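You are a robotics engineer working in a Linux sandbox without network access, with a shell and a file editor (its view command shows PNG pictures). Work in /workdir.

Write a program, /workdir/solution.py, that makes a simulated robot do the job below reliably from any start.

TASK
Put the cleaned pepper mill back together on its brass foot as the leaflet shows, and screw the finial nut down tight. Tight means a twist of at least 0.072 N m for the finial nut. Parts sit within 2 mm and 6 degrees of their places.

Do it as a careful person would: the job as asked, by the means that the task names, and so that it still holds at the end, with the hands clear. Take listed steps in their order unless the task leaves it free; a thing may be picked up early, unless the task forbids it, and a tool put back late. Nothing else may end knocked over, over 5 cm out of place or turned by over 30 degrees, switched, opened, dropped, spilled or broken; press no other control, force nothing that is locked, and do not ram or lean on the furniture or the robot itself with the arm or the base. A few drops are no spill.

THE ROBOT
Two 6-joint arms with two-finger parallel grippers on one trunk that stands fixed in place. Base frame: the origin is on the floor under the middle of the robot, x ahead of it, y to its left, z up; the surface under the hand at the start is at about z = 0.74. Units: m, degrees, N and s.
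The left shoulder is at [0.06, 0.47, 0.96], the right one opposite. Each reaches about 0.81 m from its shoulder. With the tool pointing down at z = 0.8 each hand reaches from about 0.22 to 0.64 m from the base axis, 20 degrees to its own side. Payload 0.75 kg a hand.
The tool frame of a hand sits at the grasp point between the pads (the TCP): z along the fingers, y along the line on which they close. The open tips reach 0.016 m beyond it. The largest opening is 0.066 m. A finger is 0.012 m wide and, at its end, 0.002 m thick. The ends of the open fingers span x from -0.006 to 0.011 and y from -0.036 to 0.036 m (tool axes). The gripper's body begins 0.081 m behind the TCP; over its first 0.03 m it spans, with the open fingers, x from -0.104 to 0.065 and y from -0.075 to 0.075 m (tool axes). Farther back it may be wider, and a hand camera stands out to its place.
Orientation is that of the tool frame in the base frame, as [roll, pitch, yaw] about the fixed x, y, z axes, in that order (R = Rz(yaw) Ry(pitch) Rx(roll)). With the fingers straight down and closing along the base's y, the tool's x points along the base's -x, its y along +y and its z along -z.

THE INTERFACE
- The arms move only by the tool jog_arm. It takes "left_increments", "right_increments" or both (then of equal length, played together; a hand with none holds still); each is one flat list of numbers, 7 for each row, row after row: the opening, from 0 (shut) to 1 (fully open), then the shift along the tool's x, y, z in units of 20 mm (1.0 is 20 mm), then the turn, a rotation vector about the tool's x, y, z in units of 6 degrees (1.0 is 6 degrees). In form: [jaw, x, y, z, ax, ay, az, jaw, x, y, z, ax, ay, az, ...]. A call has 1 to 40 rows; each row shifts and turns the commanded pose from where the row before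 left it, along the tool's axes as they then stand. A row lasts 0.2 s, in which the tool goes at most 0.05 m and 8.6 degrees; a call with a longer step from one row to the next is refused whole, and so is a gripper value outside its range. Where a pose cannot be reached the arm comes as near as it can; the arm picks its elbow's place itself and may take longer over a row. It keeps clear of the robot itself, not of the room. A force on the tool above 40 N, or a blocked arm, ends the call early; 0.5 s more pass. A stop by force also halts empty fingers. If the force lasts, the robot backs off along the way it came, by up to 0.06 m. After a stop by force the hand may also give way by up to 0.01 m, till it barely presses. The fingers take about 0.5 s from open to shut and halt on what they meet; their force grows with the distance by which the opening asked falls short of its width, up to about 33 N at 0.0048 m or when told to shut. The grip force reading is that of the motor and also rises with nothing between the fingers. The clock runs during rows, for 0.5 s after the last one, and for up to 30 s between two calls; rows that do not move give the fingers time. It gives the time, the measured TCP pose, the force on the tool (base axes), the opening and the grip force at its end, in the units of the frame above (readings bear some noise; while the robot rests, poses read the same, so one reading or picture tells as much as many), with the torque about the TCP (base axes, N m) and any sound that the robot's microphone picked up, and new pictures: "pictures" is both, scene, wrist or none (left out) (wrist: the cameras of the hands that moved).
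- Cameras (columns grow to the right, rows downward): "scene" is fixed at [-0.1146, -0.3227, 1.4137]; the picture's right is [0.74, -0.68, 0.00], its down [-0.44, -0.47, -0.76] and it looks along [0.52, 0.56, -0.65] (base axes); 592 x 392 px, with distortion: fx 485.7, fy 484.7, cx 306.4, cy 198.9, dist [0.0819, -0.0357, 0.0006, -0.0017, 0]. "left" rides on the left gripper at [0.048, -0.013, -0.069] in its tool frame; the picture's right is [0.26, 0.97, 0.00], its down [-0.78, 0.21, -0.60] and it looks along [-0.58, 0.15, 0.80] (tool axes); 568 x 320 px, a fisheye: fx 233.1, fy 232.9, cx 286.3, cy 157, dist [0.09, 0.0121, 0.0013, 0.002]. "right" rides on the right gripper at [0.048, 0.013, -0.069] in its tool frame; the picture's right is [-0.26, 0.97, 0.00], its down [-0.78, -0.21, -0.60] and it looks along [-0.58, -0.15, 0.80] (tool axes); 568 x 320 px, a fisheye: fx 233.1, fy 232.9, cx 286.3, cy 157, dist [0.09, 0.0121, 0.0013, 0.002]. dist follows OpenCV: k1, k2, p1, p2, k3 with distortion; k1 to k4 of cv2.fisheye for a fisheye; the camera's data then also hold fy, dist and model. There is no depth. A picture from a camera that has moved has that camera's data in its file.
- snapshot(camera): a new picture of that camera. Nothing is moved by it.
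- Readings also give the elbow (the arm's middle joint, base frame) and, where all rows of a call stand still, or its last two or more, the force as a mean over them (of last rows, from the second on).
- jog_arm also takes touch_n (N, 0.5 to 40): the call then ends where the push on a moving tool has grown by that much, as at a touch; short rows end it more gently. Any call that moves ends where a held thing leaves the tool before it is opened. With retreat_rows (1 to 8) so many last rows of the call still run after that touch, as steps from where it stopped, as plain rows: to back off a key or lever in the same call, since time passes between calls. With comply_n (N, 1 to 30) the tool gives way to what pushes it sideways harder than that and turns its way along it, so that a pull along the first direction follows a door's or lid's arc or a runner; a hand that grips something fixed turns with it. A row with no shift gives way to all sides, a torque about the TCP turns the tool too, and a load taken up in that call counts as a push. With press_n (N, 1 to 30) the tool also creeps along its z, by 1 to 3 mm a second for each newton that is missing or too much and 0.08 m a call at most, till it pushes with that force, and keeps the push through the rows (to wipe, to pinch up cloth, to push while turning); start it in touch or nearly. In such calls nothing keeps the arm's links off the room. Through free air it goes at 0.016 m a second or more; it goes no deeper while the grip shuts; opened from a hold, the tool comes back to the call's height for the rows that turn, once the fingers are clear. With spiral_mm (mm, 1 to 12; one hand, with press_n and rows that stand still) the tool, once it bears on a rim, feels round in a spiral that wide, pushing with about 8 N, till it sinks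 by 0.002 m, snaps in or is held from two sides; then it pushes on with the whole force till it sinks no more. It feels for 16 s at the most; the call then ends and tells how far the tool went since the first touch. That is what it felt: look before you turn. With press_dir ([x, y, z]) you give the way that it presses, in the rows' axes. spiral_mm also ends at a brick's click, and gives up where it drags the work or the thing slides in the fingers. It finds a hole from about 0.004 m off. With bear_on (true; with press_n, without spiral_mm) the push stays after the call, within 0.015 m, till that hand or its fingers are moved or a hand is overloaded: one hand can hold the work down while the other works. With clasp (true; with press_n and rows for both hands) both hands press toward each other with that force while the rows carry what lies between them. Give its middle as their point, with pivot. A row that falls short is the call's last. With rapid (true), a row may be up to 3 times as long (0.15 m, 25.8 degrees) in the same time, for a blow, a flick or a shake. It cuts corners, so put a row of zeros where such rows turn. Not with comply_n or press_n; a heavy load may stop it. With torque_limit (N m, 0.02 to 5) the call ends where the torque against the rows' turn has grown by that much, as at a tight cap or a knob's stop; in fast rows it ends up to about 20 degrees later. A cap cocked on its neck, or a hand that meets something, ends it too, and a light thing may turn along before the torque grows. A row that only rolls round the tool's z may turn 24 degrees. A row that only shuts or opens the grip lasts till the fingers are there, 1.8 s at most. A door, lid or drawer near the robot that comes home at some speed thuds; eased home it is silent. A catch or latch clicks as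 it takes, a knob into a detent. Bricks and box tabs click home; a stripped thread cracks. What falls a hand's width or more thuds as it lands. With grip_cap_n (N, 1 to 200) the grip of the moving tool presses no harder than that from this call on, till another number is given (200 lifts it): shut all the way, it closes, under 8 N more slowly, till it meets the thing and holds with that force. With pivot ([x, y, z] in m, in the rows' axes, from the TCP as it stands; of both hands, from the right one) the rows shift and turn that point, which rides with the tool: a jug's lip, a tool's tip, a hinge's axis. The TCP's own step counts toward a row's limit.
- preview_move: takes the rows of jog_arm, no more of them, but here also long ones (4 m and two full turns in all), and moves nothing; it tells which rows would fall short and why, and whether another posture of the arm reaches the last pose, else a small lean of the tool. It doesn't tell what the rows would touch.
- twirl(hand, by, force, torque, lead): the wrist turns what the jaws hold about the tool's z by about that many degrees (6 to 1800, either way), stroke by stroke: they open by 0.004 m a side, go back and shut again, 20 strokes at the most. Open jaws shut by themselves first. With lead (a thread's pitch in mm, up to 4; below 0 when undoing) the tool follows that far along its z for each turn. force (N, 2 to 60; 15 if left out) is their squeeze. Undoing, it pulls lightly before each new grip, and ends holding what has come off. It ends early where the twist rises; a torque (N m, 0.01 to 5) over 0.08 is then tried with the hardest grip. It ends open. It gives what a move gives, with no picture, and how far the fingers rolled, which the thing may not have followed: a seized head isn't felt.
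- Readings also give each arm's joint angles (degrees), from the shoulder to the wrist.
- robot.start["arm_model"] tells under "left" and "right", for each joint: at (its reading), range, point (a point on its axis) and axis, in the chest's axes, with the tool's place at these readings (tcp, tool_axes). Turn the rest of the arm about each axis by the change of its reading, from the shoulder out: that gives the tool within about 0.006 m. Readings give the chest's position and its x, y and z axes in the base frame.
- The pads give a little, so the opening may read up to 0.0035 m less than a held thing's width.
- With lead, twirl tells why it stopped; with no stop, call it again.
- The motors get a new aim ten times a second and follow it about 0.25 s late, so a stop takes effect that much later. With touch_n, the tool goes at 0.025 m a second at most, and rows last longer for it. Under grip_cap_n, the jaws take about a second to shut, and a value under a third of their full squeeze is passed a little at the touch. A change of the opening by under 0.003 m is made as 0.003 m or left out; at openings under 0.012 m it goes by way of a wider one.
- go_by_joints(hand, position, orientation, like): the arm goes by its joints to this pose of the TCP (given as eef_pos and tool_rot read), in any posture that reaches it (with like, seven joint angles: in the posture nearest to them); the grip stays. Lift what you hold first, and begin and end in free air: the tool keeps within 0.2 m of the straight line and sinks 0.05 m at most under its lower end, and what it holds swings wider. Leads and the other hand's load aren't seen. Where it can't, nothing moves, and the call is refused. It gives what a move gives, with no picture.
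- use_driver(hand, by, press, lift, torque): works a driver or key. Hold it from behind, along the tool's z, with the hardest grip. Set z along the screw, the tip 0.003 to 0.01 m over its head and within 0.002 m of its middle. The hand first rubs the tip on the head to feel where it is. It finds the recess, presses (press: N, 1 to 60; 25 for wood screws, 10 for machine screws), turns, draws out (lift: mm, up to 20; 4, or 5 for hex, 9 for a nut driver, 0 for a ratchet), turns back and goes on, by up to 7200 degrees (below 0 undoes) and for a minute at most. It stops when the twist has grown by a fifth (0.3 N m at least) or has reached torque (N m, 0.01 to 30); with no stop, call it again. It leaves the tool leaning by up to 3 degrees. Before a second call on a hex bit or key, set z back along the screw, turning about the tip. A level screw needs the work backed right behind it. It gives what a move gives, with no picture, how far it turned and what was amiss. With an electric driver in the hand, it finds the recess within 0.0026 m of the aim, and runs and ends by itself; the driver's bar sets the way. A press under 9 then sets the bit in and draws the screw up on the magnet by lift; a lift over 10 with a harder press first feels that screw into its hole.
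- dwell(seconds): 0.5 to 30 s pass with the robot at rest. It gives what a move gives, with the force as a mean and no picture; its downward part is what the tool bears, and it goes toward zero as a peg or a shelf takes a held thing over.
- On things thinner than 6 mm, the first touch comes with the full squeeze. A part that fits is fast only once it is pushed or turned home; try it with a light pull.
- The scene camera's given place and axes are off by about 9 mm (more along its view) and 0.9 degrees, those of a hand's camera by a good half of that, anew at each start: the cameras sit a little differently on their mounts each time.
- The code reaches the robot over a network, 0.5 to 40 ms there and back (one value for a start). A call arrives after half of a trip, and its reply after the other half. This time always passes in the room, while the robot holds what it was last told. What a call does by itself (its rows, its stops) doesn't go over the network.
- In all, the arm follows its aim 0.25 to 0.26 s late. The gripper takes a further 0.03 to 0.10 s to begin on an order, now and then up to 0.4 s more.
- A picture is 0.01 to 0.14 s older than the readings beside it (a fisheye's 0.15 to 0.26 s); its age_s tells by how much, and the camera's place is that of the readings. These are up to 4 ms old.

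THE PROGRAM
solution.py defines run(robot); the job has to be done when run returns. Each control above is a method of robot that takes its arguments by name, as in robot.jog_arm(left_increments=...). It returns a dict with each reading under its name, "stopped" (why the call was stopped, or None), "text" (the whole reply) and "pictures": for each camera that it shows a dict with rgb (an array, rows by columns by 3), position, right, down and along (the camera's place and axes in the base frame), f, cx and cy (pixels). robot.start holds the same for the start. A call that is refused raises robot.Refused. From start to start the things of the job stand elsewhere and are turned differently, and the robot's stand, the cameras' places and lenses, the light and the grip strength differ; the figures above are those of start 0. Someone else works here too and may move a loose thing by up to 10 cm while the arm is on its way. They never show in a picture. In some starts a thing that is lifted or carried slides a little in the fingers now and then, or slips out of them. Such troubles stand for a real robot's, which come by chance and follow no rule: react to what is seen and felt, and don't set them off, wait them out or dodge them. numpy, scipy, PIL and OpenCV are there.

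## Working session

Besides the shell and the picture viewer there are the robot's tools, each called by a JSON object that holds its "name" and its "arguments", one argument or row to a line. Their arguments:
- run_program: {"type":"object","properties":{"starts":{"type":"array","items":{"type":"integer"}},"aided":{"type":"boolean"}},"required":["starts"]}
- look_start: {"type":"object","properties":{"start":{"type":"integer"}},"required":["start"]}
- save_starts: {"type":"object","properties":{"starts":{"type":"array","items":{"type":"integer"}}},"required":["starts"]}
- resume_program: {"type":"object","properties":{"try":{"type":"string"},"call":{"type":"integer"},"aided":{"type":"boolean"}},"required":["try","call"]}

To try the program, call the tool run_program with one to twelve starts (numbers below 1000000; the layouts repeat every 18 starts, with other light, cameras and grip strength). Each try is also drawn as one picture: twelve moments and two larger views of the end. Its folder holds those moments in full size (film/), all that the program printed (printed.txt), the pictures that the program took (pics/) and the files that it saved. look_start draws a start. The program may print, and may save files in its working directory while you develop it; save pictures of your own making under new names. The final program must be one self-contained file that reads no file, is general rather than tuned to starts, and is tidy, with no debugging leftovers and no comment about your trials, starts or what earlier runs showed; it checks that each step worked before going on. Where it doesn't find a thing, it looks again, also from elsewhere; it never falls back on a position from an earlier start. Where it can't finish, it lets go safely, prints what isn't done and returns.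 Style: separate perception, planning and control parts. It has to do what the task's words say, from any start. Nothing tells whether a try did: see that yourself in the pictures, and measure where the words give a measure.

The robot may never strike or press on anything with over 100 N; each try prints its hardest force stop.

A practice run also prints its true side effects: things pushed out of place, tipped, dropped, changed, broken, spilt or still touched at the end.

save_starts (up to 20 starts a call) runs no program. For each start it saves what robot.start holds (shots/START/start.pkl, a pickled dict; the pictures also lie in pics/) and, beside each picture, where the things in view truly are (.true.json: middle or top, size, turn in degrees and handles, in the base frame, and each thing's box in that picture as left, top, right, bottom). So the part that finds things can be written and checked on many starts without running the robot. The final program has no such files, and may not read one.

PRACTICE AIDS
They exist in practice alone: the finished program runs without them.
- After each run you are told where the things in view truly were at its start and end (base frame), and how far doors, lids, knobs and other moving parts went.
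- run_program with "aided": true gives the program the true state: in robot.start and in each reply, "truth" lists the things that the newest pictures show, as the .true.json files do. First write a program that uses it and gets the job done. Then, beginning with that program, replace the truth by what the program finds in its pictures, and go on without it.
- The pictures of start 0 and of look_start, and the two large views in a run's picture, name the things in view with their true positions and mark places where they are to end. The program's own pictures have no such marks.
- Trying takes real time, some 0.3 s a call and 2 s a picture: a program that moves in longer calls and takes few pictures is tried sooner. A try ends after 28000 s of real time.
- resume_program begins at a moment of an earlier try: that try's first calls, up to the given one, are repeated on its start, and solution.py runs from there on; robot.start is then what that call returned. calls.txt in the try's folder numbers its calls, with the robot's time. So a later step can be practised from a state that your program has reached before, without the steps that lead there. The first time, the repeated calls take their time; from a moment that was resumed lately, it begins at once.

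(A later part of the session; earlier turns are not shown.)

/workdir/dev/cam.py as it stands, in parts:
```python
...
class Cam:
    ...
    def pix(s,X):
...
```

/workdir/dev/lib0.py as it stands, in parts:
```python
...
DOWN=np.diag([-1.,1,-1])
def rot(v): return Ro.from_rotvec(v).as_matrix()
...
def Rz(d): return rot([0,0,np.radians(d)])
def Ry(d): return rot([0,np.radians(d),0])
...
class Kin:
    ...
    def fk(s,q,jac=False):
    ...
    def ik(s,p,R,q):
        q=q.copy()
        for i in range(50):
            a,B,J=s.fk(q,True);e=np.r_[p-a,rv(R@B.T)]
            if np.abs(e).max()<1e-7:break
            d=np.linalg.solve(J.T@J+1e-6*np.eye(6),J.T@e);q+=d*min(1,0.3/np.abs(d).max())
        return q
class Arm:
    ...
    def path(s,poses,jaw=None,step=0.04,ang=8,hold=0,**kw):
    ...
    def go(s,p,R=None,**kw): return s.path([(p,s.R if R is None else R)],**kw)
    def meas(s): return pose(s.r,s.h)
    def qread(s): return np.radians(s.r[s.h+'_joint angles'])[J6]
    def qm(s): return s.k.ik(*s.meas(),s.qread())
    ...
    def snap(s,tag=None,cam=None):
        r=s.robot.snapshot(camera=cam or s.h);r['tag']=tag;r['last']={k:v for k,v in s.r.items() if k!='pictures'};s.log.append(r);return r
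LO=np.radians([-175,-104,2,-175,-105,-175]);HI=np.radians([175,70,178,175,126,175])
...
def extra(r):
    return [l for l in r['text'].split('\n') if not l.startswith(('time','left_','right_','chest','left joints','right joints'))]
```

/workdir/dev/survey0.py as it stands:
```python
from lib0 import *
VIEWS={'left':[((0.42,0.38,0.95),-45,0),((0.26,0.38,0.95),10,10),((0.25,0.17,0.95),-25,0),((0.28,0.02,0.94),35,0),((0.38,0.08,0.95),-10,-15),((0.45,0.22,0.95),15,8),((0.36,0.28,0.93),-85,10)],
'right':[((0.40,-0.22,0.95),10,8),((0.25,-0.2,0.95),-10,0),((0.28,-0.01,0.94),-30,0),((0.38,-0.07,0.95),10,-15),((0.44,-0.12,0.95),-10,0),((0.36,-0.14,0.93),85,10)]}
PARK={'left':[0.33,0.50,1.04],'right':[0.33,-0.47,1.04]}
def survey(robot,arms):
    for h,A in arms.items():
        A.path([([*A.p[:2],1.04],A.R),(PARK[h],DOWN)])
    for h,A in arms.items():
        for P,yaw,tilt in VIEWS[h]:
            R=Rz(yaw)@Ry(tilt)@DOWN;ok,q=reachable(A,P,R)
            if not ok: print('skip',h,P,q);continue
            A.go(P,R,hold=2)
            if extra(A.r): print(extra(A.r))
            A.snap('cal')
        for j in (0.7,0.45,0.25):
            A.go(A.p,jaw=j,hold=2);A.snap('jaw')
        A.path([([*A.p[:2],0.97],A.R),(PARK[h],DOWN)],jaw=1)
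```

View /workdir/v/a.png

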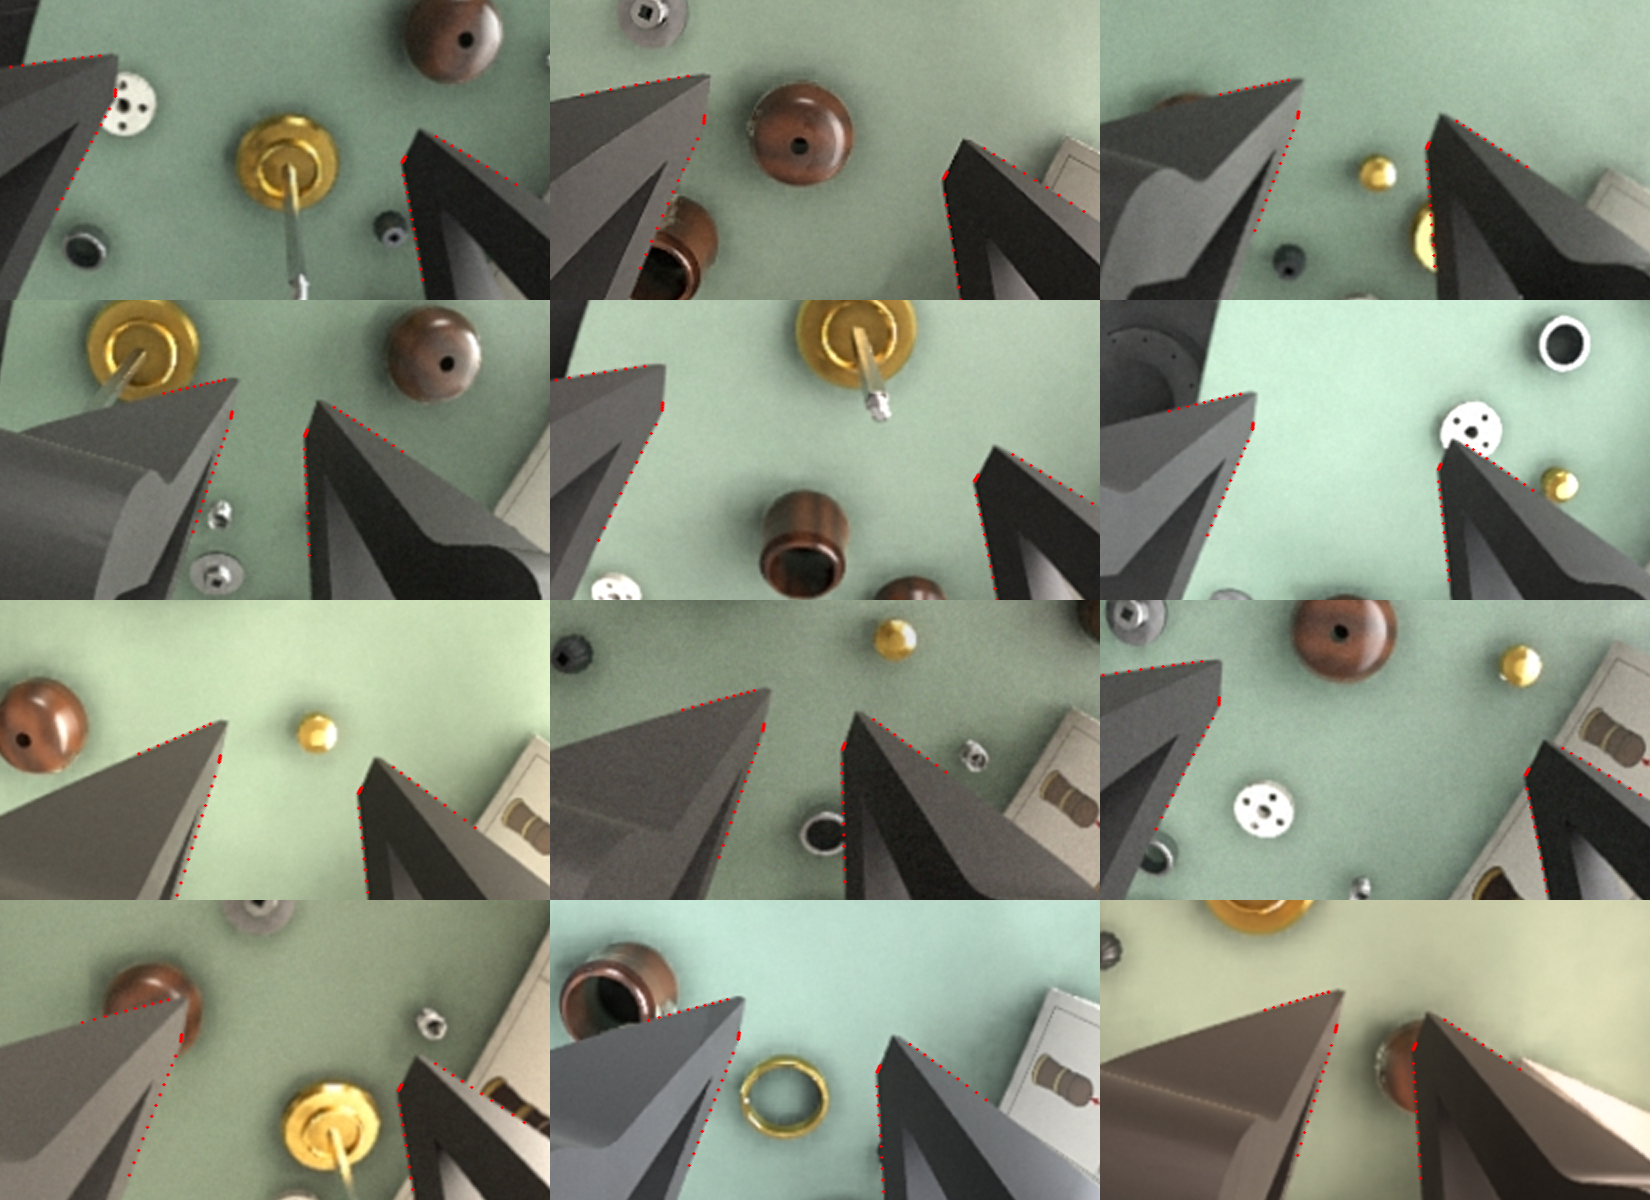

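```bash
cd /workdir && cat > dev/t9.py <<'EOF'
import sys;sys.path.insert(0,'/workdir/dev')
from cam import *
from scipy.optimize import least_squares
data=pickle.load(open('v/cal.pkl','rb'));m,X,NOM=pickle.load(open('v/finger2.pkl','rb'))
out={}
for key,(K,obs) in data.items():
    if key[0]!=13: continue
    h=key[1]
    def campose(x,o):
        c,q,(p,R),O=o
        p1,R1=K.fk(q+x[:6]);b=K.pt[1];Q=rot(x[12:15])
        R1=Q@R1;p1=Q@(p1-b)+b+x[15:18]
        return p1+R1@(NOM[h][0]+X[key][:3]+x[6:9]),R1@rot(x[9:12]+X[key][3:])@NOM[h][1]
    for sb in (1e-5,1):
        def f(x):
            out=[]
            for o in obs:
                p,R=campose(x,o);W=np.array([a[0] for a in o[3]]);uv=np.array([a[1] for a in o[3]])
                out.append((o[0].pix((W-p)@R)-uv).ravel())
            return np.concatenate(out+[x[:6]/0.05,x[6:9]/0.0005,x[9:12]/0.005,x[12:15]/0.02/sb,x[15:18]/0.01/sb])
        o=least_squares(f,np.zeros(18),loss='soft_l1',f_scale=0.7,x_scale=0.01);x=o.x
        print(key,'med %.2f p90 %.2f'%(np.median(np.abs(o.fun[:-18])),np.percentile(np.abs(o.fun[:-18]),90)),'dq',np.degrees(x[:6]).round(1),'cam',(x[6:9]*1e3).round(1),np.degrees(x[9:12]).round(1),'b',np.degrees(x[12:15]).round(1),(x[15:]*1e3).round(1))
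    out[h]=dict(dq=x[:6],cp=NOM[h][0]+X[key][:3]+x[6:9],cR=rot(x[9:12]+X[key][3:])@NOM[h][1],Q=rot(x[12:15]),t=x[15:18])
pickle.dump(out,open('v/cal13.pkl','wb'))
EOF
python3 dev/t9.py
cat > dev/lib1.py <<'EOF'
from survey0 import *
from cam import Cam
class CArm(Arm):
    def __init__(s,robot,h,log,cal):
        super().__init__(robot,h,log);s.c=cal[h];s.b=s.k.pt[1]
    def tfk(s,q):
        c=s.c;p,R=s.k.fk(q+c['dq']);return c['Q']@(p-s.b)+s.b+c['t'],c['Q']@R
    def tik(s,p,R):
        c=s.c;return s.k.ik(c['Q'].T@(np.array(p)-s.b-c['t'])+s.b,c['Q'].T@R,s.qread()+c['dq'])-c['dq']
    def true(s): return s.tfk(s.qm())
    def tgo(s,p,R,**kw):
        q=s.tik(p,R);assert (q>LO).all() and (q<HI).all() and np.linalg.norm(s.tfk(q)[0]-p)<1e-3,np.degrees(q)
        s.go(*s.k.fk(q),**kw)
        if extra(s.r): print(extra(s.r))
        if s.r['stopped']: s.p,s.R=s.meas()
    def fine(s,p,R,n=4,tol=0.0006,verbose=False):
        d=np.radians([0.35,0.58,0.47,0.1,0.12,0.25]);sag=np.radians([-0.07,-0.42,0.1,0,-0.3,0])
        q=s.tik(p,R);last=np.zeros(6)
        for i in range(n):
            e=q-s.qm();a,B=s.true()
            if verbose: print('   fine',(a-p)*1e3,np.degrees(e))
            if np.linalg.norm(a-p)<tol: break
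            qc=s.qc();sg=np.sign(e)
            new=np.where(sg==last,qc+e,q+sag+sg*d*0.8);new=np.where(np.abs(e)<np.radians(0.04),qc,new);last=sg
            s.go(*s.k.fk(new),hold=2)
        return (s.true()[0]-p)*1e3
    def sn(s,tag):
        r=s.snap(tag);p,R=s.true();r['cam']=(p+R@s.c['cp'],R@s.c['cR']);r['tool']=(p,R);return r
def tr(r,n):
    for t in r['truth']:
        if t['name']==n: return t['centre'],t['yaw'],t['tilt']
def look_at(A,cpos,target,up=np.array([0,0,1.]),below=12):
    z=np.array(target)-cpos;z/=np.linalg.norm(z);x=np.cross(up,z);x/=np.linalg.norm(x)
    # tool y level, picture upside down as usual
    y=np.cross(z,x);Rt=np.c_[-y,x,z]@Ry(35-below)
    return cpos-Rt@A.c['cp'],Rt
EOF
cat > solution.py <<'EOF'
import sys;sys.path.insert(0,'/workdir/dev')
from lib1 import *
def run(robot):
    log=[robot.start];cal=pickle.load(open('/workdir/v/cal13.pkl','rb'))
    L,R=[CArm(robot,h,log,cal) for h in ('left','right')]
    try:
        for A in (L,R): A.path([([*A.p[:2],1.04],A.R),(PARK[A.h],DOWN)])
        F=np.array([0.444,0.077,0.874])
        Rg=Rz(-33)@DOWN
        L.tgo(F+[0,0,0.06],Rg)
        for d in ([-0.03,0.02,0.04],[0,0,0.03]):
            L.tgo(F+d,Rg,hold=2);L.sn('tip')
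        P=F-Rg@[0.004,0,0]
        L.tgo(P+[0,0,0.02],Rg,hold=2);print(L.fine(P+[0,0,0.02],Rg,verbose=True));L.sn('tip')
        L.tgo(P+[0,0,-0.02],Rg,hold=2,step=0.01);print(L.fine(P+[0,0,-0.02],Rg,verbose=True));L.sn('tip')
        L.go(L.p,jaw=0.2,hold=2);L.sn('tip')
        L.go(L.p,jaw=0,hold=4,grip_cap_n=10);r=L.sn('grip');print(L.r['text'],tr(r,'mill foot'))
        L.go(L.p+[0,0,0.025],hold=2,step=0.005,touch_n=10);r=L.sn('lift');print(L.r['text'],tr(r,'mill foot'))
        r=L.snap('scene','scene');print(tr(r,'mill foot'))
        if L.r['stopped']: L.p,L.R=L.meas()
        else: L.tgo(P+[0,0,-0.021],Rg,hold=2,step=0.005)
        L.go(L.p,jaw=1,hold=2)
        L.tgo(F+[0,0,0.06],Rg);r=L.sn('after');print(tr(r,'mill foot'))
        # the right camera looks at the left gripper
        G=np.array([0.33,0.12,0.92])
        p,Rr=look_at(R,np.array([0.33,-0.12,0.98]),G+[0,0,0.05]);print(p,Rr)
        L.tgo(G,DOWN)
        R.tgo([0.33,-0.25,0.97],DOWN);R.tgo(p+[0,-0.15,0],Rr);R.tgo(p,Rr,hold=2)
        for yaw in (0,-90,60):
            L.tgo(G,Rz(yaw)@DOWN,hold=2);r=R.sn('hand');r['other']=L.true()
    finally:
        pickle.dump(log,open('log.pkl','wb'))
EOF
```

```text
(13, 'left') med 0.44 p90 1.12 dq [ 1.2 -0.1  0.8 -3.  -2.  -3.1] cam [-0.3 -0.3  0.5] [-0.1 -0.4  0.1] b [-0. -0. -0.] [-0. -0.  0.]
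(13, 'left') med 0.37 p90 1.01 dq [ 0.8  0.5  0.5 -3.  -2.1 -3.3] cam [-0.9 -0.1  0.3] [-0.1 -0.3  0.1] b [-0.1 -0.6 -0.1] [-4.7 -1.6 -0.9]
(13, 'right') med 0.81 p90 2.38 dq [-1.3  0.4 -0.5  1.3  3.4 -0.7] cam [-3.2 -0.5  0.1] [-0.   0.1  0. ] b [-0. -0. -0.] [ 0. -0. -0.]
(13, 'right') med 0.37 p90 1.17 dq [-0.2 -0.1 -0.1  1.6  3.9  0.1] cam [-0.8 -0.1  0.2] [-0.1 -0.2  0. ] b [ 0.1 -0.1 -0. ] [12.4 -5.  -4.4]
```

{"name": "run_program", "arguments": {
  "starts": [13],
  "aided": true
}}

```text
start 13: the program ran to its end; ended at 51 s after 40 calls; force stops 0; side effects: none; picture: runs/006_start13/film.png
truly, at the start (base frame, m): mill foot middle [0.444, 0.077, 0.807], turned -33.0 degrees; cone burr middle [0.463, 0.162, 0.749], turned 61.0 degrees; ring burr middle [0.232, -0.036, 0.747], turned -77.0 degrees; spring middle [0.453, 0.373, 0.748], turned -167.0 degrees; shaft guide middle [0.305, 0.139, 0.744], turned 67.0 degrees; tall barrel middle [0.28, 0.233, 0.764], turned -15.0 degrees; brass band middle [0.382, 0.188, 0.746], turned 30.0 degrees; short barrel middle [0.455, -0.096, 0.754], turned 108.0 degrees; drive plate middle [0.519, -0.174, 0.746], turned -111.0 degrees; mill head middle [0.349, 0.406, 0.756], turned -34.0 degrees; finial nut middle [0.371, 0.046, 0.75], turned -2.0 degrees; pepper mill leaflet middle [0.62, 0.087, 0.873], turned -90.0 degrees; blue napkin middle [0.35, -0.461, 0.759], its own corners [[0.266, -0.464, 0.75], [0.344, -0.569, 0.742], [0.392, -0.362, 0.76], [0.319, -0.343, 0.743]], 21% lying open
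truly, at the end (base frame, m): mill foot middle [0.445, 0.075, 0.807], turned -33.0 degrees; cone burr middle [0.463, 0.162, 0.749], turned 61.0 degrees; ring burr middle [0.232, -0.036, 0.747], turned -77.0 degrees; spring middle [0.453, 0.373, 0.748], turned -167.0 degrees; shaft guide middle [0.305, 0.139, 0.744], turned 67.0 degrees; tall barrel middle [0.28, 0.233, 0.764], turned -15.0 degrees; brass band middle [0.382, 0.188, 0.746], turned 30.0 degrees; short barrel middle [0.455, -0.096, 0.754], turned 108.0 degrees; drive plate middle [0.519, -0.174, 0.746], turned -111.0 degrees; mill head middle [0.349, 0.406, 0.756], turned -34.0 degrees; finial nut middle [0.371, 0.046, 0.75], turned -2.0 degrees; pepper mill leaflet middle [0.62, 0.087, 0.873], turned -90.0 degrees
202 -0.556 -0.234 -0.21  -0.248]
   fine [ 1.385 -0.052  0.314] [ 0.116  0.126 -0.177 -0.053  0.454  0.146]
   fine [ 1.485 -0.155  0.314] [ 0.116  0.084 -0.098 -0.053  0.418  0.144]
   fine [0.812 0.338 0.2  ] [ 0.037 -0.152  0.321  0.131 -0.225  0.022]
[0.21  0.453 0.368]
   fine [ 2.461 -2.121  4.904] [ 0.025  0.161  0.648  0.011  0.001 -0.06 ]
   fine [ 0.401 -0.033  0.508] [ 0.042 -0.158  0.398 -0.04  -0.352 -0.047]
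   fine [-0.306  1.106 -3.667] [ 0.034 -0.099 -0.529  0.061  0.467  0.378]
   fine [ 0.381 -0.415 -0.807] [ 0.068 -0.181  0.185 -0.202  0.013  0.326]
[ 0.008  0.58  -0.389]
time: 26.2
left_eef_pos: [0.4475, 0.0786, 0.8573]
left_tool_rot: [-177.2, -2.4, 152.2]
left_ft_force: [11.3, -11.1, 0.2]
left_mean force: [8.09, -7.65, -0.4]
left_ft_torque: [0.03, 0.21, -0.05]
left_finger_gap: 0.0059
left_grip_force: 10.7
left_joint angles: [44.1, 47.8, 0.0, 53.8, 3.4, 80.0, 15.6]
left_elbow: [0.248, 0.287, 1.117]
right_eef_pos: [0.33, -0.469, 1.0352]
right_tool_rot: [179.1, -0.4, 180.0]
right_ft_force: [3.3, 2.0, -0.2]
right_mean force: [3.06, 1.55, -0.44]
right_ft_torque: [-0.06, -0.09, -0.1]
right_finger_gap: 0.066
right_grip_force: 0.1
right_joint angles: [-0.5, -16.3, 0.0, 112.0, 1.0, 84.8, -0.6]
right_elbow: [0.0329, -0.47, 1.2651]
left joints allow a turn about the tool's z of: [190.0, -160.0]
chest position: [0.0002, 0.0001, 0.9601]
chest axes: [[1.0, 0.0, 0.0], [0.0, 1.0, 0.0], [0.0, 0.0, 1.0]] ([0.444, 0.076, 0.807], -33.0, 0)
time: 28.4
left_eef_pos: [0.4446, 0.0818, 0.8701]
left_tool_rot: [-177.7, -4.0, 152.0]
left_ft_force: [0.0, -0.1, -8.6]
left_mean force: [0.25, -0.01, -9.26]
left_ft_torque: [-0.15, -0.03, -0.1]
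left_finger_gap: 0.0059
left_grip_force: 10.0
left_joint angles: [44.1, 47.5, 0.0, 52.0, 3.3, 83.7, 15.7]
left_elbow: [0.2479, 0.2881, 1.1189]
right_eef_pos: [0.33, -0.469, 1.0353]
right_tool_rot: [179.0, -0.4, -180.0]
right_ft_force: [3.0, 1.6, -0.5]
right_mean force: [2.89, 1.44, -0.66]
right_ft_torque: [-0.03, -0.06, -0.12]
right_finger_gap: 0.066
right_grip_force: 0.0
right_joint angles: [-0.5, -16.3, 0.0, 112.0, 1.0, 84.8, -0.6]
right_elbow: [0.0329, -0.47, 1.2651]
left joints allow a turn about the tool's z of: [190.0, -160.0]
chest position: [0.0002, 0.0001, 0.9601]
chest axes: [[1.0, 0.0, 0.0], [0.0, 1.0, 0.0], [0.0, 0.0, 1.0]] ([0.441, 0.081, 0.82], -33.0, 1)
([0.441, 0.081, 0.82], -33.0, 1)
([0.445, 0.075, 0.807], -33.0, 0)
[ 0.345 -0.033  0.996] [[ 0.    -1.     0.   ]
 [-0.429  0.     0.903]
 [-0.903  0.    -0.429]]
```

```bash
cd /workdir; ls; ls dev runs; wc -l dev/*.py; cat dev/lib0.py; cat dev/cam.py; cat dev/lib1.py
```

```text
dev
pics
runs
shots
solution.py
start0
v
dev:
__pycache__
cam.py
lib0.py
lib1.py
mont.py
survey0.py
t1.py
t2.py
t3.py
t4.py
t5.py
t6.py
t7.py
t8.py
t9.py

runs:
002_start0
003_start0
004_start0
004_start13
004_start9
005_start0
005_start1
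005_start11
005_start12
005_start13
005_start16
005_start2
005_start3
005_start4
005_start5
005_start6
005_start8
006_start13
   24 dev/cam.py
   68 dev/lib0.py
   36 dev/lib1.py
   13 dev/mont.py
   17 dev/survey0.py
   18 dev/t1.py
   28 dev/t2.py
   11 dev/t3.py
   50 dev/t4.py
   30 dev/t5.py
   16 dev/t6.py
   93 dev/t7.py
   86 dev/t8.py
   24 dev/t9.py
  514 total
import numpy as np, pickle, os, time
from scipy.spatial.transform import Rotation as Ro
np.set_printoptions(precision=3,suppress=True,linewidth=200)
DOWN=np.diag([-1.,1,-1])
def rot(v): return Ro.from_rotvec(v).as_matrix()
def rv(R): return Ro.from_matrix(R).as_rotvec()
def Rz(d): return rot([0,0,np.radians(d)])
def Ry(d): return rot([0,np.radians(d),0])
def Rx(d): return rot([np.radians(d),0,0])
def pose(r,h): return np.array(r[h+'_eef_pos']),Ro.from_euler('xyz',r[h+'_tool_rot'],degrees=True).as_matrix()
J6=[0,1,3,4,5,6]
class Kin:
    def __init__(s,start,h):
        m=start['arm_model'][h];c=np.array(start['chest position'])
        s.q0=np.radians(m['at'])[J6];s.pt=np.array(m['point'])[J6]+c;s.ax=np.array(m['axis'])[J6]
        s.ax/=np.linalg.norm(s.ax,axis=1)[:,None]
        s.p0=np.array(m['tcp'])+c;s.R0=Ro.from_matrix(np.array(m['tool_axes']).T).as_matrix()
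    def fk(s,q,jac=False):
        R=np.eye(3);t=np.zeros(3);A=[];P=[]
        for a,p,d in zip(s.ax,s.pt,q-s.q0):
            A.append(R@a);P.append(R@p+t)
            Q=rot(a*d);t=t+R@(p-Q@p);R=R@Q
        p=R@s.p0+t
        if not jac: return p,R@s.R0
        A=np.array(A);P=np.array(P)
        return p,R@s.R0,np.vstack([np.cross(A,p-P).T,A.T])
    def ik(s,p,R,q):
        q=q.copy()
        for i in range(50):
            a,B,J=s.fk(q,True);e=np.r_[p-a,rv(R@B.T)]
            if np.abs(e).max()<1e-7:break
            d=np.linalg.solve(J.T@J+1e-6*np.eye(6),J.T@e);q+=d*min(1,0.3/np.abs(d).max())
        return q
class Arm:
    def __init__(s,robot,h,log):
        s.robot=robot;s.h=h;s.r=robot.start;s.p,s.R=pose(s.r,h);s.jaw=1;s.log=log
        s.k=Kin(robot.start,h)
    def path(s,poses,jaw=None,step=0.04,ang=8,hold=0,**kw):
        if jaw is not None:s.jaw=jaw
        out=[]
        for p1,R1 in poses:
            p1=np.array(p1,float)
            v=rv(s.R.T@R1);d=p1-s.p
            n=int(max(1,np.ceil(np.linalg.norm(d)/step),np.ceil(np.degrees(np.linalg.norm(v))/ang)))
            for i in range(n):
                out.append([s.jaw,*(s.R.T@d/n/0.02),*(np.degrees(v)/n/6)])
                s.R=s.R@rot(v/n)
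            s.p=p1
        out+=[[s.jaw,0,0,0,0,0,0]]*hold
        pic=kw.pop('pictures','none')
        for i in range(0,len(out),40):
            s.r=s.robot.jog_arm(**{s.h+'_increments':[float(x) for r in out[i:i+40] for x in r]},pictures=pic if i+40>=len(out) else 'none',**kw)
            if s.r['stopped']: print('STOPPED',s.r['stopped']);break
        s.r['cmd']=(s.h,s.p.copy(),s.R.copy());s.log.append(s.r)
        return s.r
    def go(s,p,R=None,**kw): return s.path([(p,s.R if R is None else R)],**kw)
    def meas(s): return pose(s.r,s.h)
    def qread(s): return np.radians(s.r[s.h+'_joint angles'])[J6]
    def qm(s): return s.k.ik(*s.meas(),s.qread())
    def qc(s): return s.k.ik(s.p,s.R,s.qread())
    def snap(s,tag=None,cam=None):
        r=s.robot.snapshot(camera=cam or s.h);r['tag']=tag;r['last']={k:v for k,v in s.r.items() if k!='pictures'};s.log.append(r);return r
LO=np.radians([-175,-104,2,-175,-105,-175]);HI=np.radians([175,70,178,175,126,175])
def reachable(A,p,R,margin=3):
    q=A.k.ik(np.array(p,float),R,A.qread());a,B=A.k.fk(q)
    return np.linalg.norm(a-p)<1e-4 and (q>LO+np.radians(margin)).all() and (q<HI-np.radians(margin)).all(),np.degrees(q)
def extra(r):
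    return [l for l in r['text'].split('\n') if not l.startswith(('time','left_','right_','chest','left joints','right joints'))]
import numpy as np,cv2
from lib0 import *
class Cam:
    def __init__(s,p):
        s.p=np.array(p['position']);s.R=Ro.from_matrix(np.array([p['right'],p['down'],p['along']]).T).as_matrix()
        s.f=np.array([p['f'],p['fy']]);s.c=np.array([p['cx'],p['cy']]);s.k=np.array(p['dist']);s.fish=p['model']=='fisheye';s.rgb=p.get('rgb')
    def pix(s,X):
        X=np.asarray(X,float)
        if s.fish:
            r=np.hypot(X[...,0],X[...,1])+1e-12;t=np.arctan2(r,X[...,2]);t2=t*t;k=s.k
            d=t*(1+t2*(k[0]+t2*(k[1]+t2*(k[2]+t2*k[3]))))
            return X[...,:2]*(d/r)[...,None]*s.f+s.c
        x=X[...,0]/X[...,2];y=X[...,1]/X[...,2];r2=x*x+y*y;k1,k2,p1,p2,k3=s.k
        g=1+r2*(k1+r2*(k2+r2*k3))
        return np.stack([x*g+2*p1*x*y+p2*(r2+2*x*x),y*g+p1*(r2+2*y*y)+2*p2*x*y],-1)*s.f+s.c
    def ray(s,uv):
        m=(np.asarray(uv,float)-s.c)/s.f;d=np.hypot(m[...,0],m[...,1])+1e-12;t=d.copy();k=s.k
        for i in range(8):
            t2=t*t;t=t-(t*(1+t2*(k[0]+t2*(k[1]+t2*(k[2]+t2*k[3]))))-d)/(1+t2*(3*k[0]+t2*(5*k[1]+t2*(7*k[2]+t2*9*k[3]))))
        return np.concatenate([m*(np.sin(t)/d)[...,None],np.cos(t)[...,None]],-1)
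    def proj(s,W): return s.pix((np.asarray(W)-s.p)@s.R)
    def onz(s,uv,z):
        d=s.ray(uv)@s.R.T
        return s.p+d*((z-s.p[2])/d[...,2])[...,None]
from survey0 import *
from cam import Cam
class CArm(Arm):
    def __init__(s,robot,h,log,cal):
        super().__init__(robot,h,log);s.c=cal[h];s.b=s.k.pt[1]
    def tfk(s,q):
        c=s.c;p,R=s.k.fk(q+c['dq']);return c['Q']@(p-s.b)+s.b+c['t'],c['Q']@R
    def tik(s,p,R):
        c=s.c;return s.k.ik(c['Q'].T@(np.array(p)-s.b-c['t'])+s.b,c['Q'].T@R,s.qread()+c['dq'])-c['dq']
    def true(s): return s.tfk(s.qm())
    def tgo(s,p,R,**kw):
        q=s.tik(p,R);assert (q>LO).all() and (q<HI).all() and np.linalg.norm(s.tfk(q)[0]-p)<1e-3,np.degrees(q)
        s.go(*s.k.fk(q),**kw)
        if extra(s.r): print(extra(s.r))
        if s.r['stopped']: s.p,s.R=s.meas()
    def fine(s,p,R,n=4,tol=0.0006,verbose=False):
        d=np.radians([0.35,0.58,0.47,0.1,0.12,0.25]);sag=np.radians([-0.07,-0.42,0.1,0,-0.3,0])
        q=s.tik(p,R);last=np.zeros(6)
        for i in range(n):
            e=q-s.qm();a,B=s.true()
            if verbose: print('   fine',(a-p)*1e3,np.degrees(e))
            if np.linalg.norm(a-p)<tol: break
            qc=s.qc();sg=np.sign(e)
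            new=np.where(sg==last,qc+e,q+sag+sg*d*0.8);new=np.where(np.abs(e)<np.radians(0.04),qc,new);last=sg
            s.go(*s.k.fk(new),hold=2)
        return (s.true()[0]-p)*1e3
    def sn(s,tag):
        r=s.snap(tag);p,R=s.true();r['cam']=(p+R@s.c['cp'],R@s.c['cR']);r['tool']=(p,R);return r
def tr(r,n):
    for t in r['truth']:
        if t['name']==n: return t['centre'],t['yaw'],t['tilt']
def look_at(A,cpos,target,up=np.array([0,0,1.]),below=12):
    z=np.array(target)-cpos;z/=np.linalg.norm(z);x=np.cross(up,z);x/=np.linalg.norm(x)
    # tool y level, picture upside down as usual
    y=np.cross(z,x);Rt=np.c_[-y,x,z]@Ry(35-below)
    return cpos-Rt@A.c['cp'],Rt
```

```bash
cd /workdir; cat solution.py; cat dev/survey0.py; cat dev/mont.py; ls runs/006_start13 runs/006_start13/pics
```

```text
import sys;sys.path.insert(0,'/workdir/dev')
from lib1 import *
def run(robot):
    log=[robot.start];cal=pickle.load(open('/workdir/v/cal13.pkl','rb'))
    L,R=[CArm(robot,h,log,cal) for h in ('left','right')]
    try:
        for A in (L,R): A.path([([*A.p[:2],1.04],A.R),(PARK[A.h],DOWN)])
        F=np.array([0.444,0.077,0.874])
        Rg=Rz(-33)@DOWN
        L.tgo(F+[0,0,0.06],Rg)
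        for d in ([-0.03,0.02,0.04],[0,0,0.03]):
            L.tgo(F+d,Rg,hold=2);L.sn('tip')
        P=F-Rg@[0.004,0,0]
        L.tgo(P+[0,0,0.02],Rg,hold=2);print(L.fine(P+[0,0,0.02],Rg,verbose=True));L.sn('tip')
        L.tgo(P+[0,0,-0.02],Rg,hold=2,step=0.01);print(L.fine(P+[0,0,-0.02],Rg,verbose=True));L.sn('tip')
        L.go(L.p,jaw=0.2,hold=2);L.sn('tip')
        L.go(L.p,jaw=0,hold=4,grip_cap_n=10);r=L.sn('grip');print(L.r['text'],tr(r,'mill foot'))
        L.go(L.p+[0,0,0.025],hold=2,step=0.005,touch_n=10);r=L.sn('lift');print(L.r['text'],tr(r,'mill foot'))
        r=L.snap('scene','scene');print(tr(r,'mill foot'))
        if L.r['stopped']: L.p,L.R=L.meas()
        else: L.tgo(P+[0,0,-0.021],Rg,hold=2,step=0.005)
        L.go(L.p,jaw=1,hold=2)
        L.tgo(F+[0,0,0.06],Rg);r=L.sn('after');print(tr(r,'mill foot'))
        # the right camera looks at the left gripper
        G=np.array([0.33,0.12,0.92])
        p,Rr=look_at(R,np.array([0.33,-0.12,0.98]),G+[0,0,0.05]);print(p,Rr)
        L.tgo(G,DOWN)
        R.tgo([0.33,-0.25,0.97],DOWN);R.tgo(p+[0,-0.15,0],Rr);R.tgo(p,Rr,hold=2)
        for yaw in (0,-90,60):
            L.tgo(G,Rz(yaw)@DOWN,hold=2);r=R.sn('hand');r['other']=L.true()
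    finally:
        pickle.dump(log,open('log.pkl','wb'))
from lib0 import *
VIEWS={'left':[((0.42,0.38,0.95),-45,0),((0.26,0.38,0.95),10,10),((0.25,0.17,0.95),-25,0),((0.28,0.02,0.94),35,0),((0.38,0.08,0.95),-10,-15),((0.45,0.22,0.95),15,8),((0.36,0.28,0.93),-85,10)],
'right':[((0.40,-0.22,0.95),10,8),((0.25,-0.2,0.95),-10,0),((0.28,-0.01,0.94),-30,0),((0.38,-0.07,0.95),10,-15),((0.44,-0.12,0.95),-10,0),((0.36,-0.14,0.93),85,10)]}
PARK={'left':[0.33,0.50,1.04],'right':[0.33,-0.47,1.04]}
def survey(robot,arms):
    for h,A in arms.items():
        A.path([([*A.p[:2],1.04],A.R),(PARK[h],DOWN)])
    for h,A in arms.items():
        for P,yaw,tilt in VIEWS[h]:
            R=Rz(yaw)@Ry(tilt)@DOWN;ok,q=reachable(A,P,R)
            if not ok: print('skip',h,P,q);continue
            A.go(P,R,hold=2)
            if extra(A.r): print(extra(A.r))
            A.snap('cal')
        for j in (0.7,0.45,0.25):
            A.go(A.p,jaw=j,hold=2);A.snap('jaw')
        A.path([([*A.p[:2],0.97],A.R),(PARK[h],DOWN)],jaw=1)
import cv2,numpy as np,sys
def mont(ims,cols,out,scale=1,labels=None):
    ims=[cv2.imread(i) if isinstance(i,str) else i for i in ims]
    ims=[cv2.resize(i,None,fx=scale,fy=scale,interpolation=cv2.INTER_CUBIC) if scale!=1 else i.copy() for i in ims]
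    H=max(i.shape[0] for i in ims);W=max(i.shape[1] for i in ims)
    ims=[cv2.copyMakeBorder(i,0,H-i.shape[0],0,W-i.shape[1],0) for i in ims]
    if labels:
        for i,l in zip(ims,labels): cv2.putText(i,str(l),(3,14),0,0.45,(0,255,255),1)
    while len(ims)%cols: ims.append(np.zeros_like(ims[0]))
    cv2.imwrite(out,np.vstack([np.hstack(ims[r:r+cols]) for r in range(0,len(ims),cols)]))
if __name__=='__main__':
    import os
    mont(sys.argv[4:],int(sys.argv[2]),sys.argv[1],float(sys.argv[3]),[os.path.basename(a) for a in sys.argv[4:]])
runs/006_start13:
calls.txt
film
film.png
log.pkl
pics
printed.txt
solution.py

runs/006_start13/pics:
000_left.json
000_left.png
000_right.json
000_right.png
000_scene.json
000_scene.png
006_left.json
006_left.png
009_left.json
009_left.png
016_left.json
016_left.png
023_left.json
023_left.png
025_left.json
025_left.png
027_left.json
027_left.png
030_left.json
030_left.png
031_scene.json
031_scene.png
035_left.json
035_left.png
043_right.json
043_right.png
046_right.json
046_right.png
048_right.json
048_right.png
```

```bash
cd /workdir; python3 dev/mont.py v/a.png 2 1.4 runs/006_start13/pics/0{06,09,16,23,25,27}_left.png; python3 dev/mont.py v/b.png 2 1.4 runs/006_start13/pics/0{43,46,48}_right.png runs/006_start13/pics/031_scene.png; cat runs/006_start13/printed.txt | head -80
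```

```text
   fine [-3.593  0.304 -0.937] [-0.158  0.202 -0.556 -0.234 -0.21  -0.248]
   fine [ 1.385 -0.052  0.314] [ 0.116  0.126 -0.177 -0.053  0.454  0.146]
   fine [ 1.485 -0.155  0.314] [ 0.116  0.084 -0.098 -0.053  0.418  0.144]
   fine [0.812 0.338 0.2  ] [ 0.037 -0.152  0.321  0.131 -0.225  0.022]
[0.21  0.453 0.368]
   fine [ 2.461 -2.121  4.904] [ 0.025  0.161  0.648  0.011  0.001 -0.06 ]
   fine [ 0.401 -0.033  0.508] [ 0.042 -0.158  0.398 -0.04  -0.352 -0.047]
   fine [-0.306  1.106 -3.667] [ 0.034 -0.099 -0.529  0.061  0.467  0.378]
   fine [ 0.381 -0.415 -0.807] [ 0.068 -0.181  0.185 -0.202  0.013  0.326]
[ 0.008  0.58  -0.389]
time: 26.2
left_eef_pos: [0.4475, 0.0786, 0.8573]
left_tool_rot: [-177.2, -2.4, 152.2]
left_ft_force: [11.3, -11.1, 0.2]
left_mean force: [8.09, -7.65, -0.4]
left_ft_torque: [0.03, 0.21, -0.05]
left_finger_gap: 0.0059
left_grip_force: 10.7
left_joint angles: [44.1, 47.8, 0.0, 53.8, 3.4, 80.0, 15.6]
left_elbow: [0.248, 0.287, 1.117]
right_eef_pos: [0.33, -0.469, 1.0352]
right_tool_rot: [179.1, -0.4, 180.0]
right_ft_force: [3.3, 2.0, -0.2]
right_mean force: [3.06, 1.55, -0.44]
right_ft_torque: [-0.06, -0.09, -0.1]
right_finger_gap: 0.066
right_grip_force: 0.1
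right_joint angles: [-0.5, -16.3, 0.0, 112.0, 1.0, 84.8, -0.6]
right_elbow: [0.0329, -0.47, 1.2651]
left joints allow a turn about the tool's z of: [190.0, -160.0]
chest position: [0.0002, 0.0001, 0.9601]
chest axes: [[1.0, 0.0, 0.0], [0.0, 1.0, 0.0], [0.0, 0.0, 1.0]] ([0.444, 0.076, 0.807], -33.0, 0)
time: 28.4
left_eef_pos: [0.4446, 0.0818, 0.8701]
left_tool_rot: [-177.7, -4.0, 152.0]
left_ft_force: [0.0, -0.1, -8.6]
left_mean force: [0.25, -0.01, -9.26]
left_ft_torque: [-0.15, -0.03, -0.1]
left_finger_gap: 0.0059
left_grip_force: 10.0
left_joint angles: [44.1, 47.5, 0.0, 52.0, 3.3, 83.7, 15.7]
left_elbow: [0.2479, 0.2881, 1.1189]
right_eef_pos: [0.33, -0.469, 1.0353]
right_tool_rot: [179.0, -0.4, -180.0]
right_ft_force: [3.0, 1.6, -0.5]
right_mean force: [2.89, 1.44, -0.66]
right_ft_torque: [-0.03, -0.06, -0.12]
right_finger_gap: 0.066
right_grip_force: 0.0
right_joint angles: [-0.5, -16.3, 0.0, 112.0, 1.0, 84.8, -0.6]
right_elbow: [0.0329, -0.47, 1.2651]
left joints allow a turn about the tool's z of: [190.0, -160.0]
chest position: [0.0002, 0.0001, 0.9601]
chest axes: [[1.0, 0.0, 0.0], [0.0, 1.0, 0.0], [0.0, 0.0, 1.0]] ([0.441, 0.081, 0.82], -33.0, 1)
([0.441, 0.081, 0.82], -33.0, 1)
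([0.445, 0.075, 0.807], -33.0, 0)
[ 0.345 -0.033  0.996] [[ 0.    -1.     0.   ]
 [-0.429  0.     0.903]
 [-0.903  0.    -0.429]]
```

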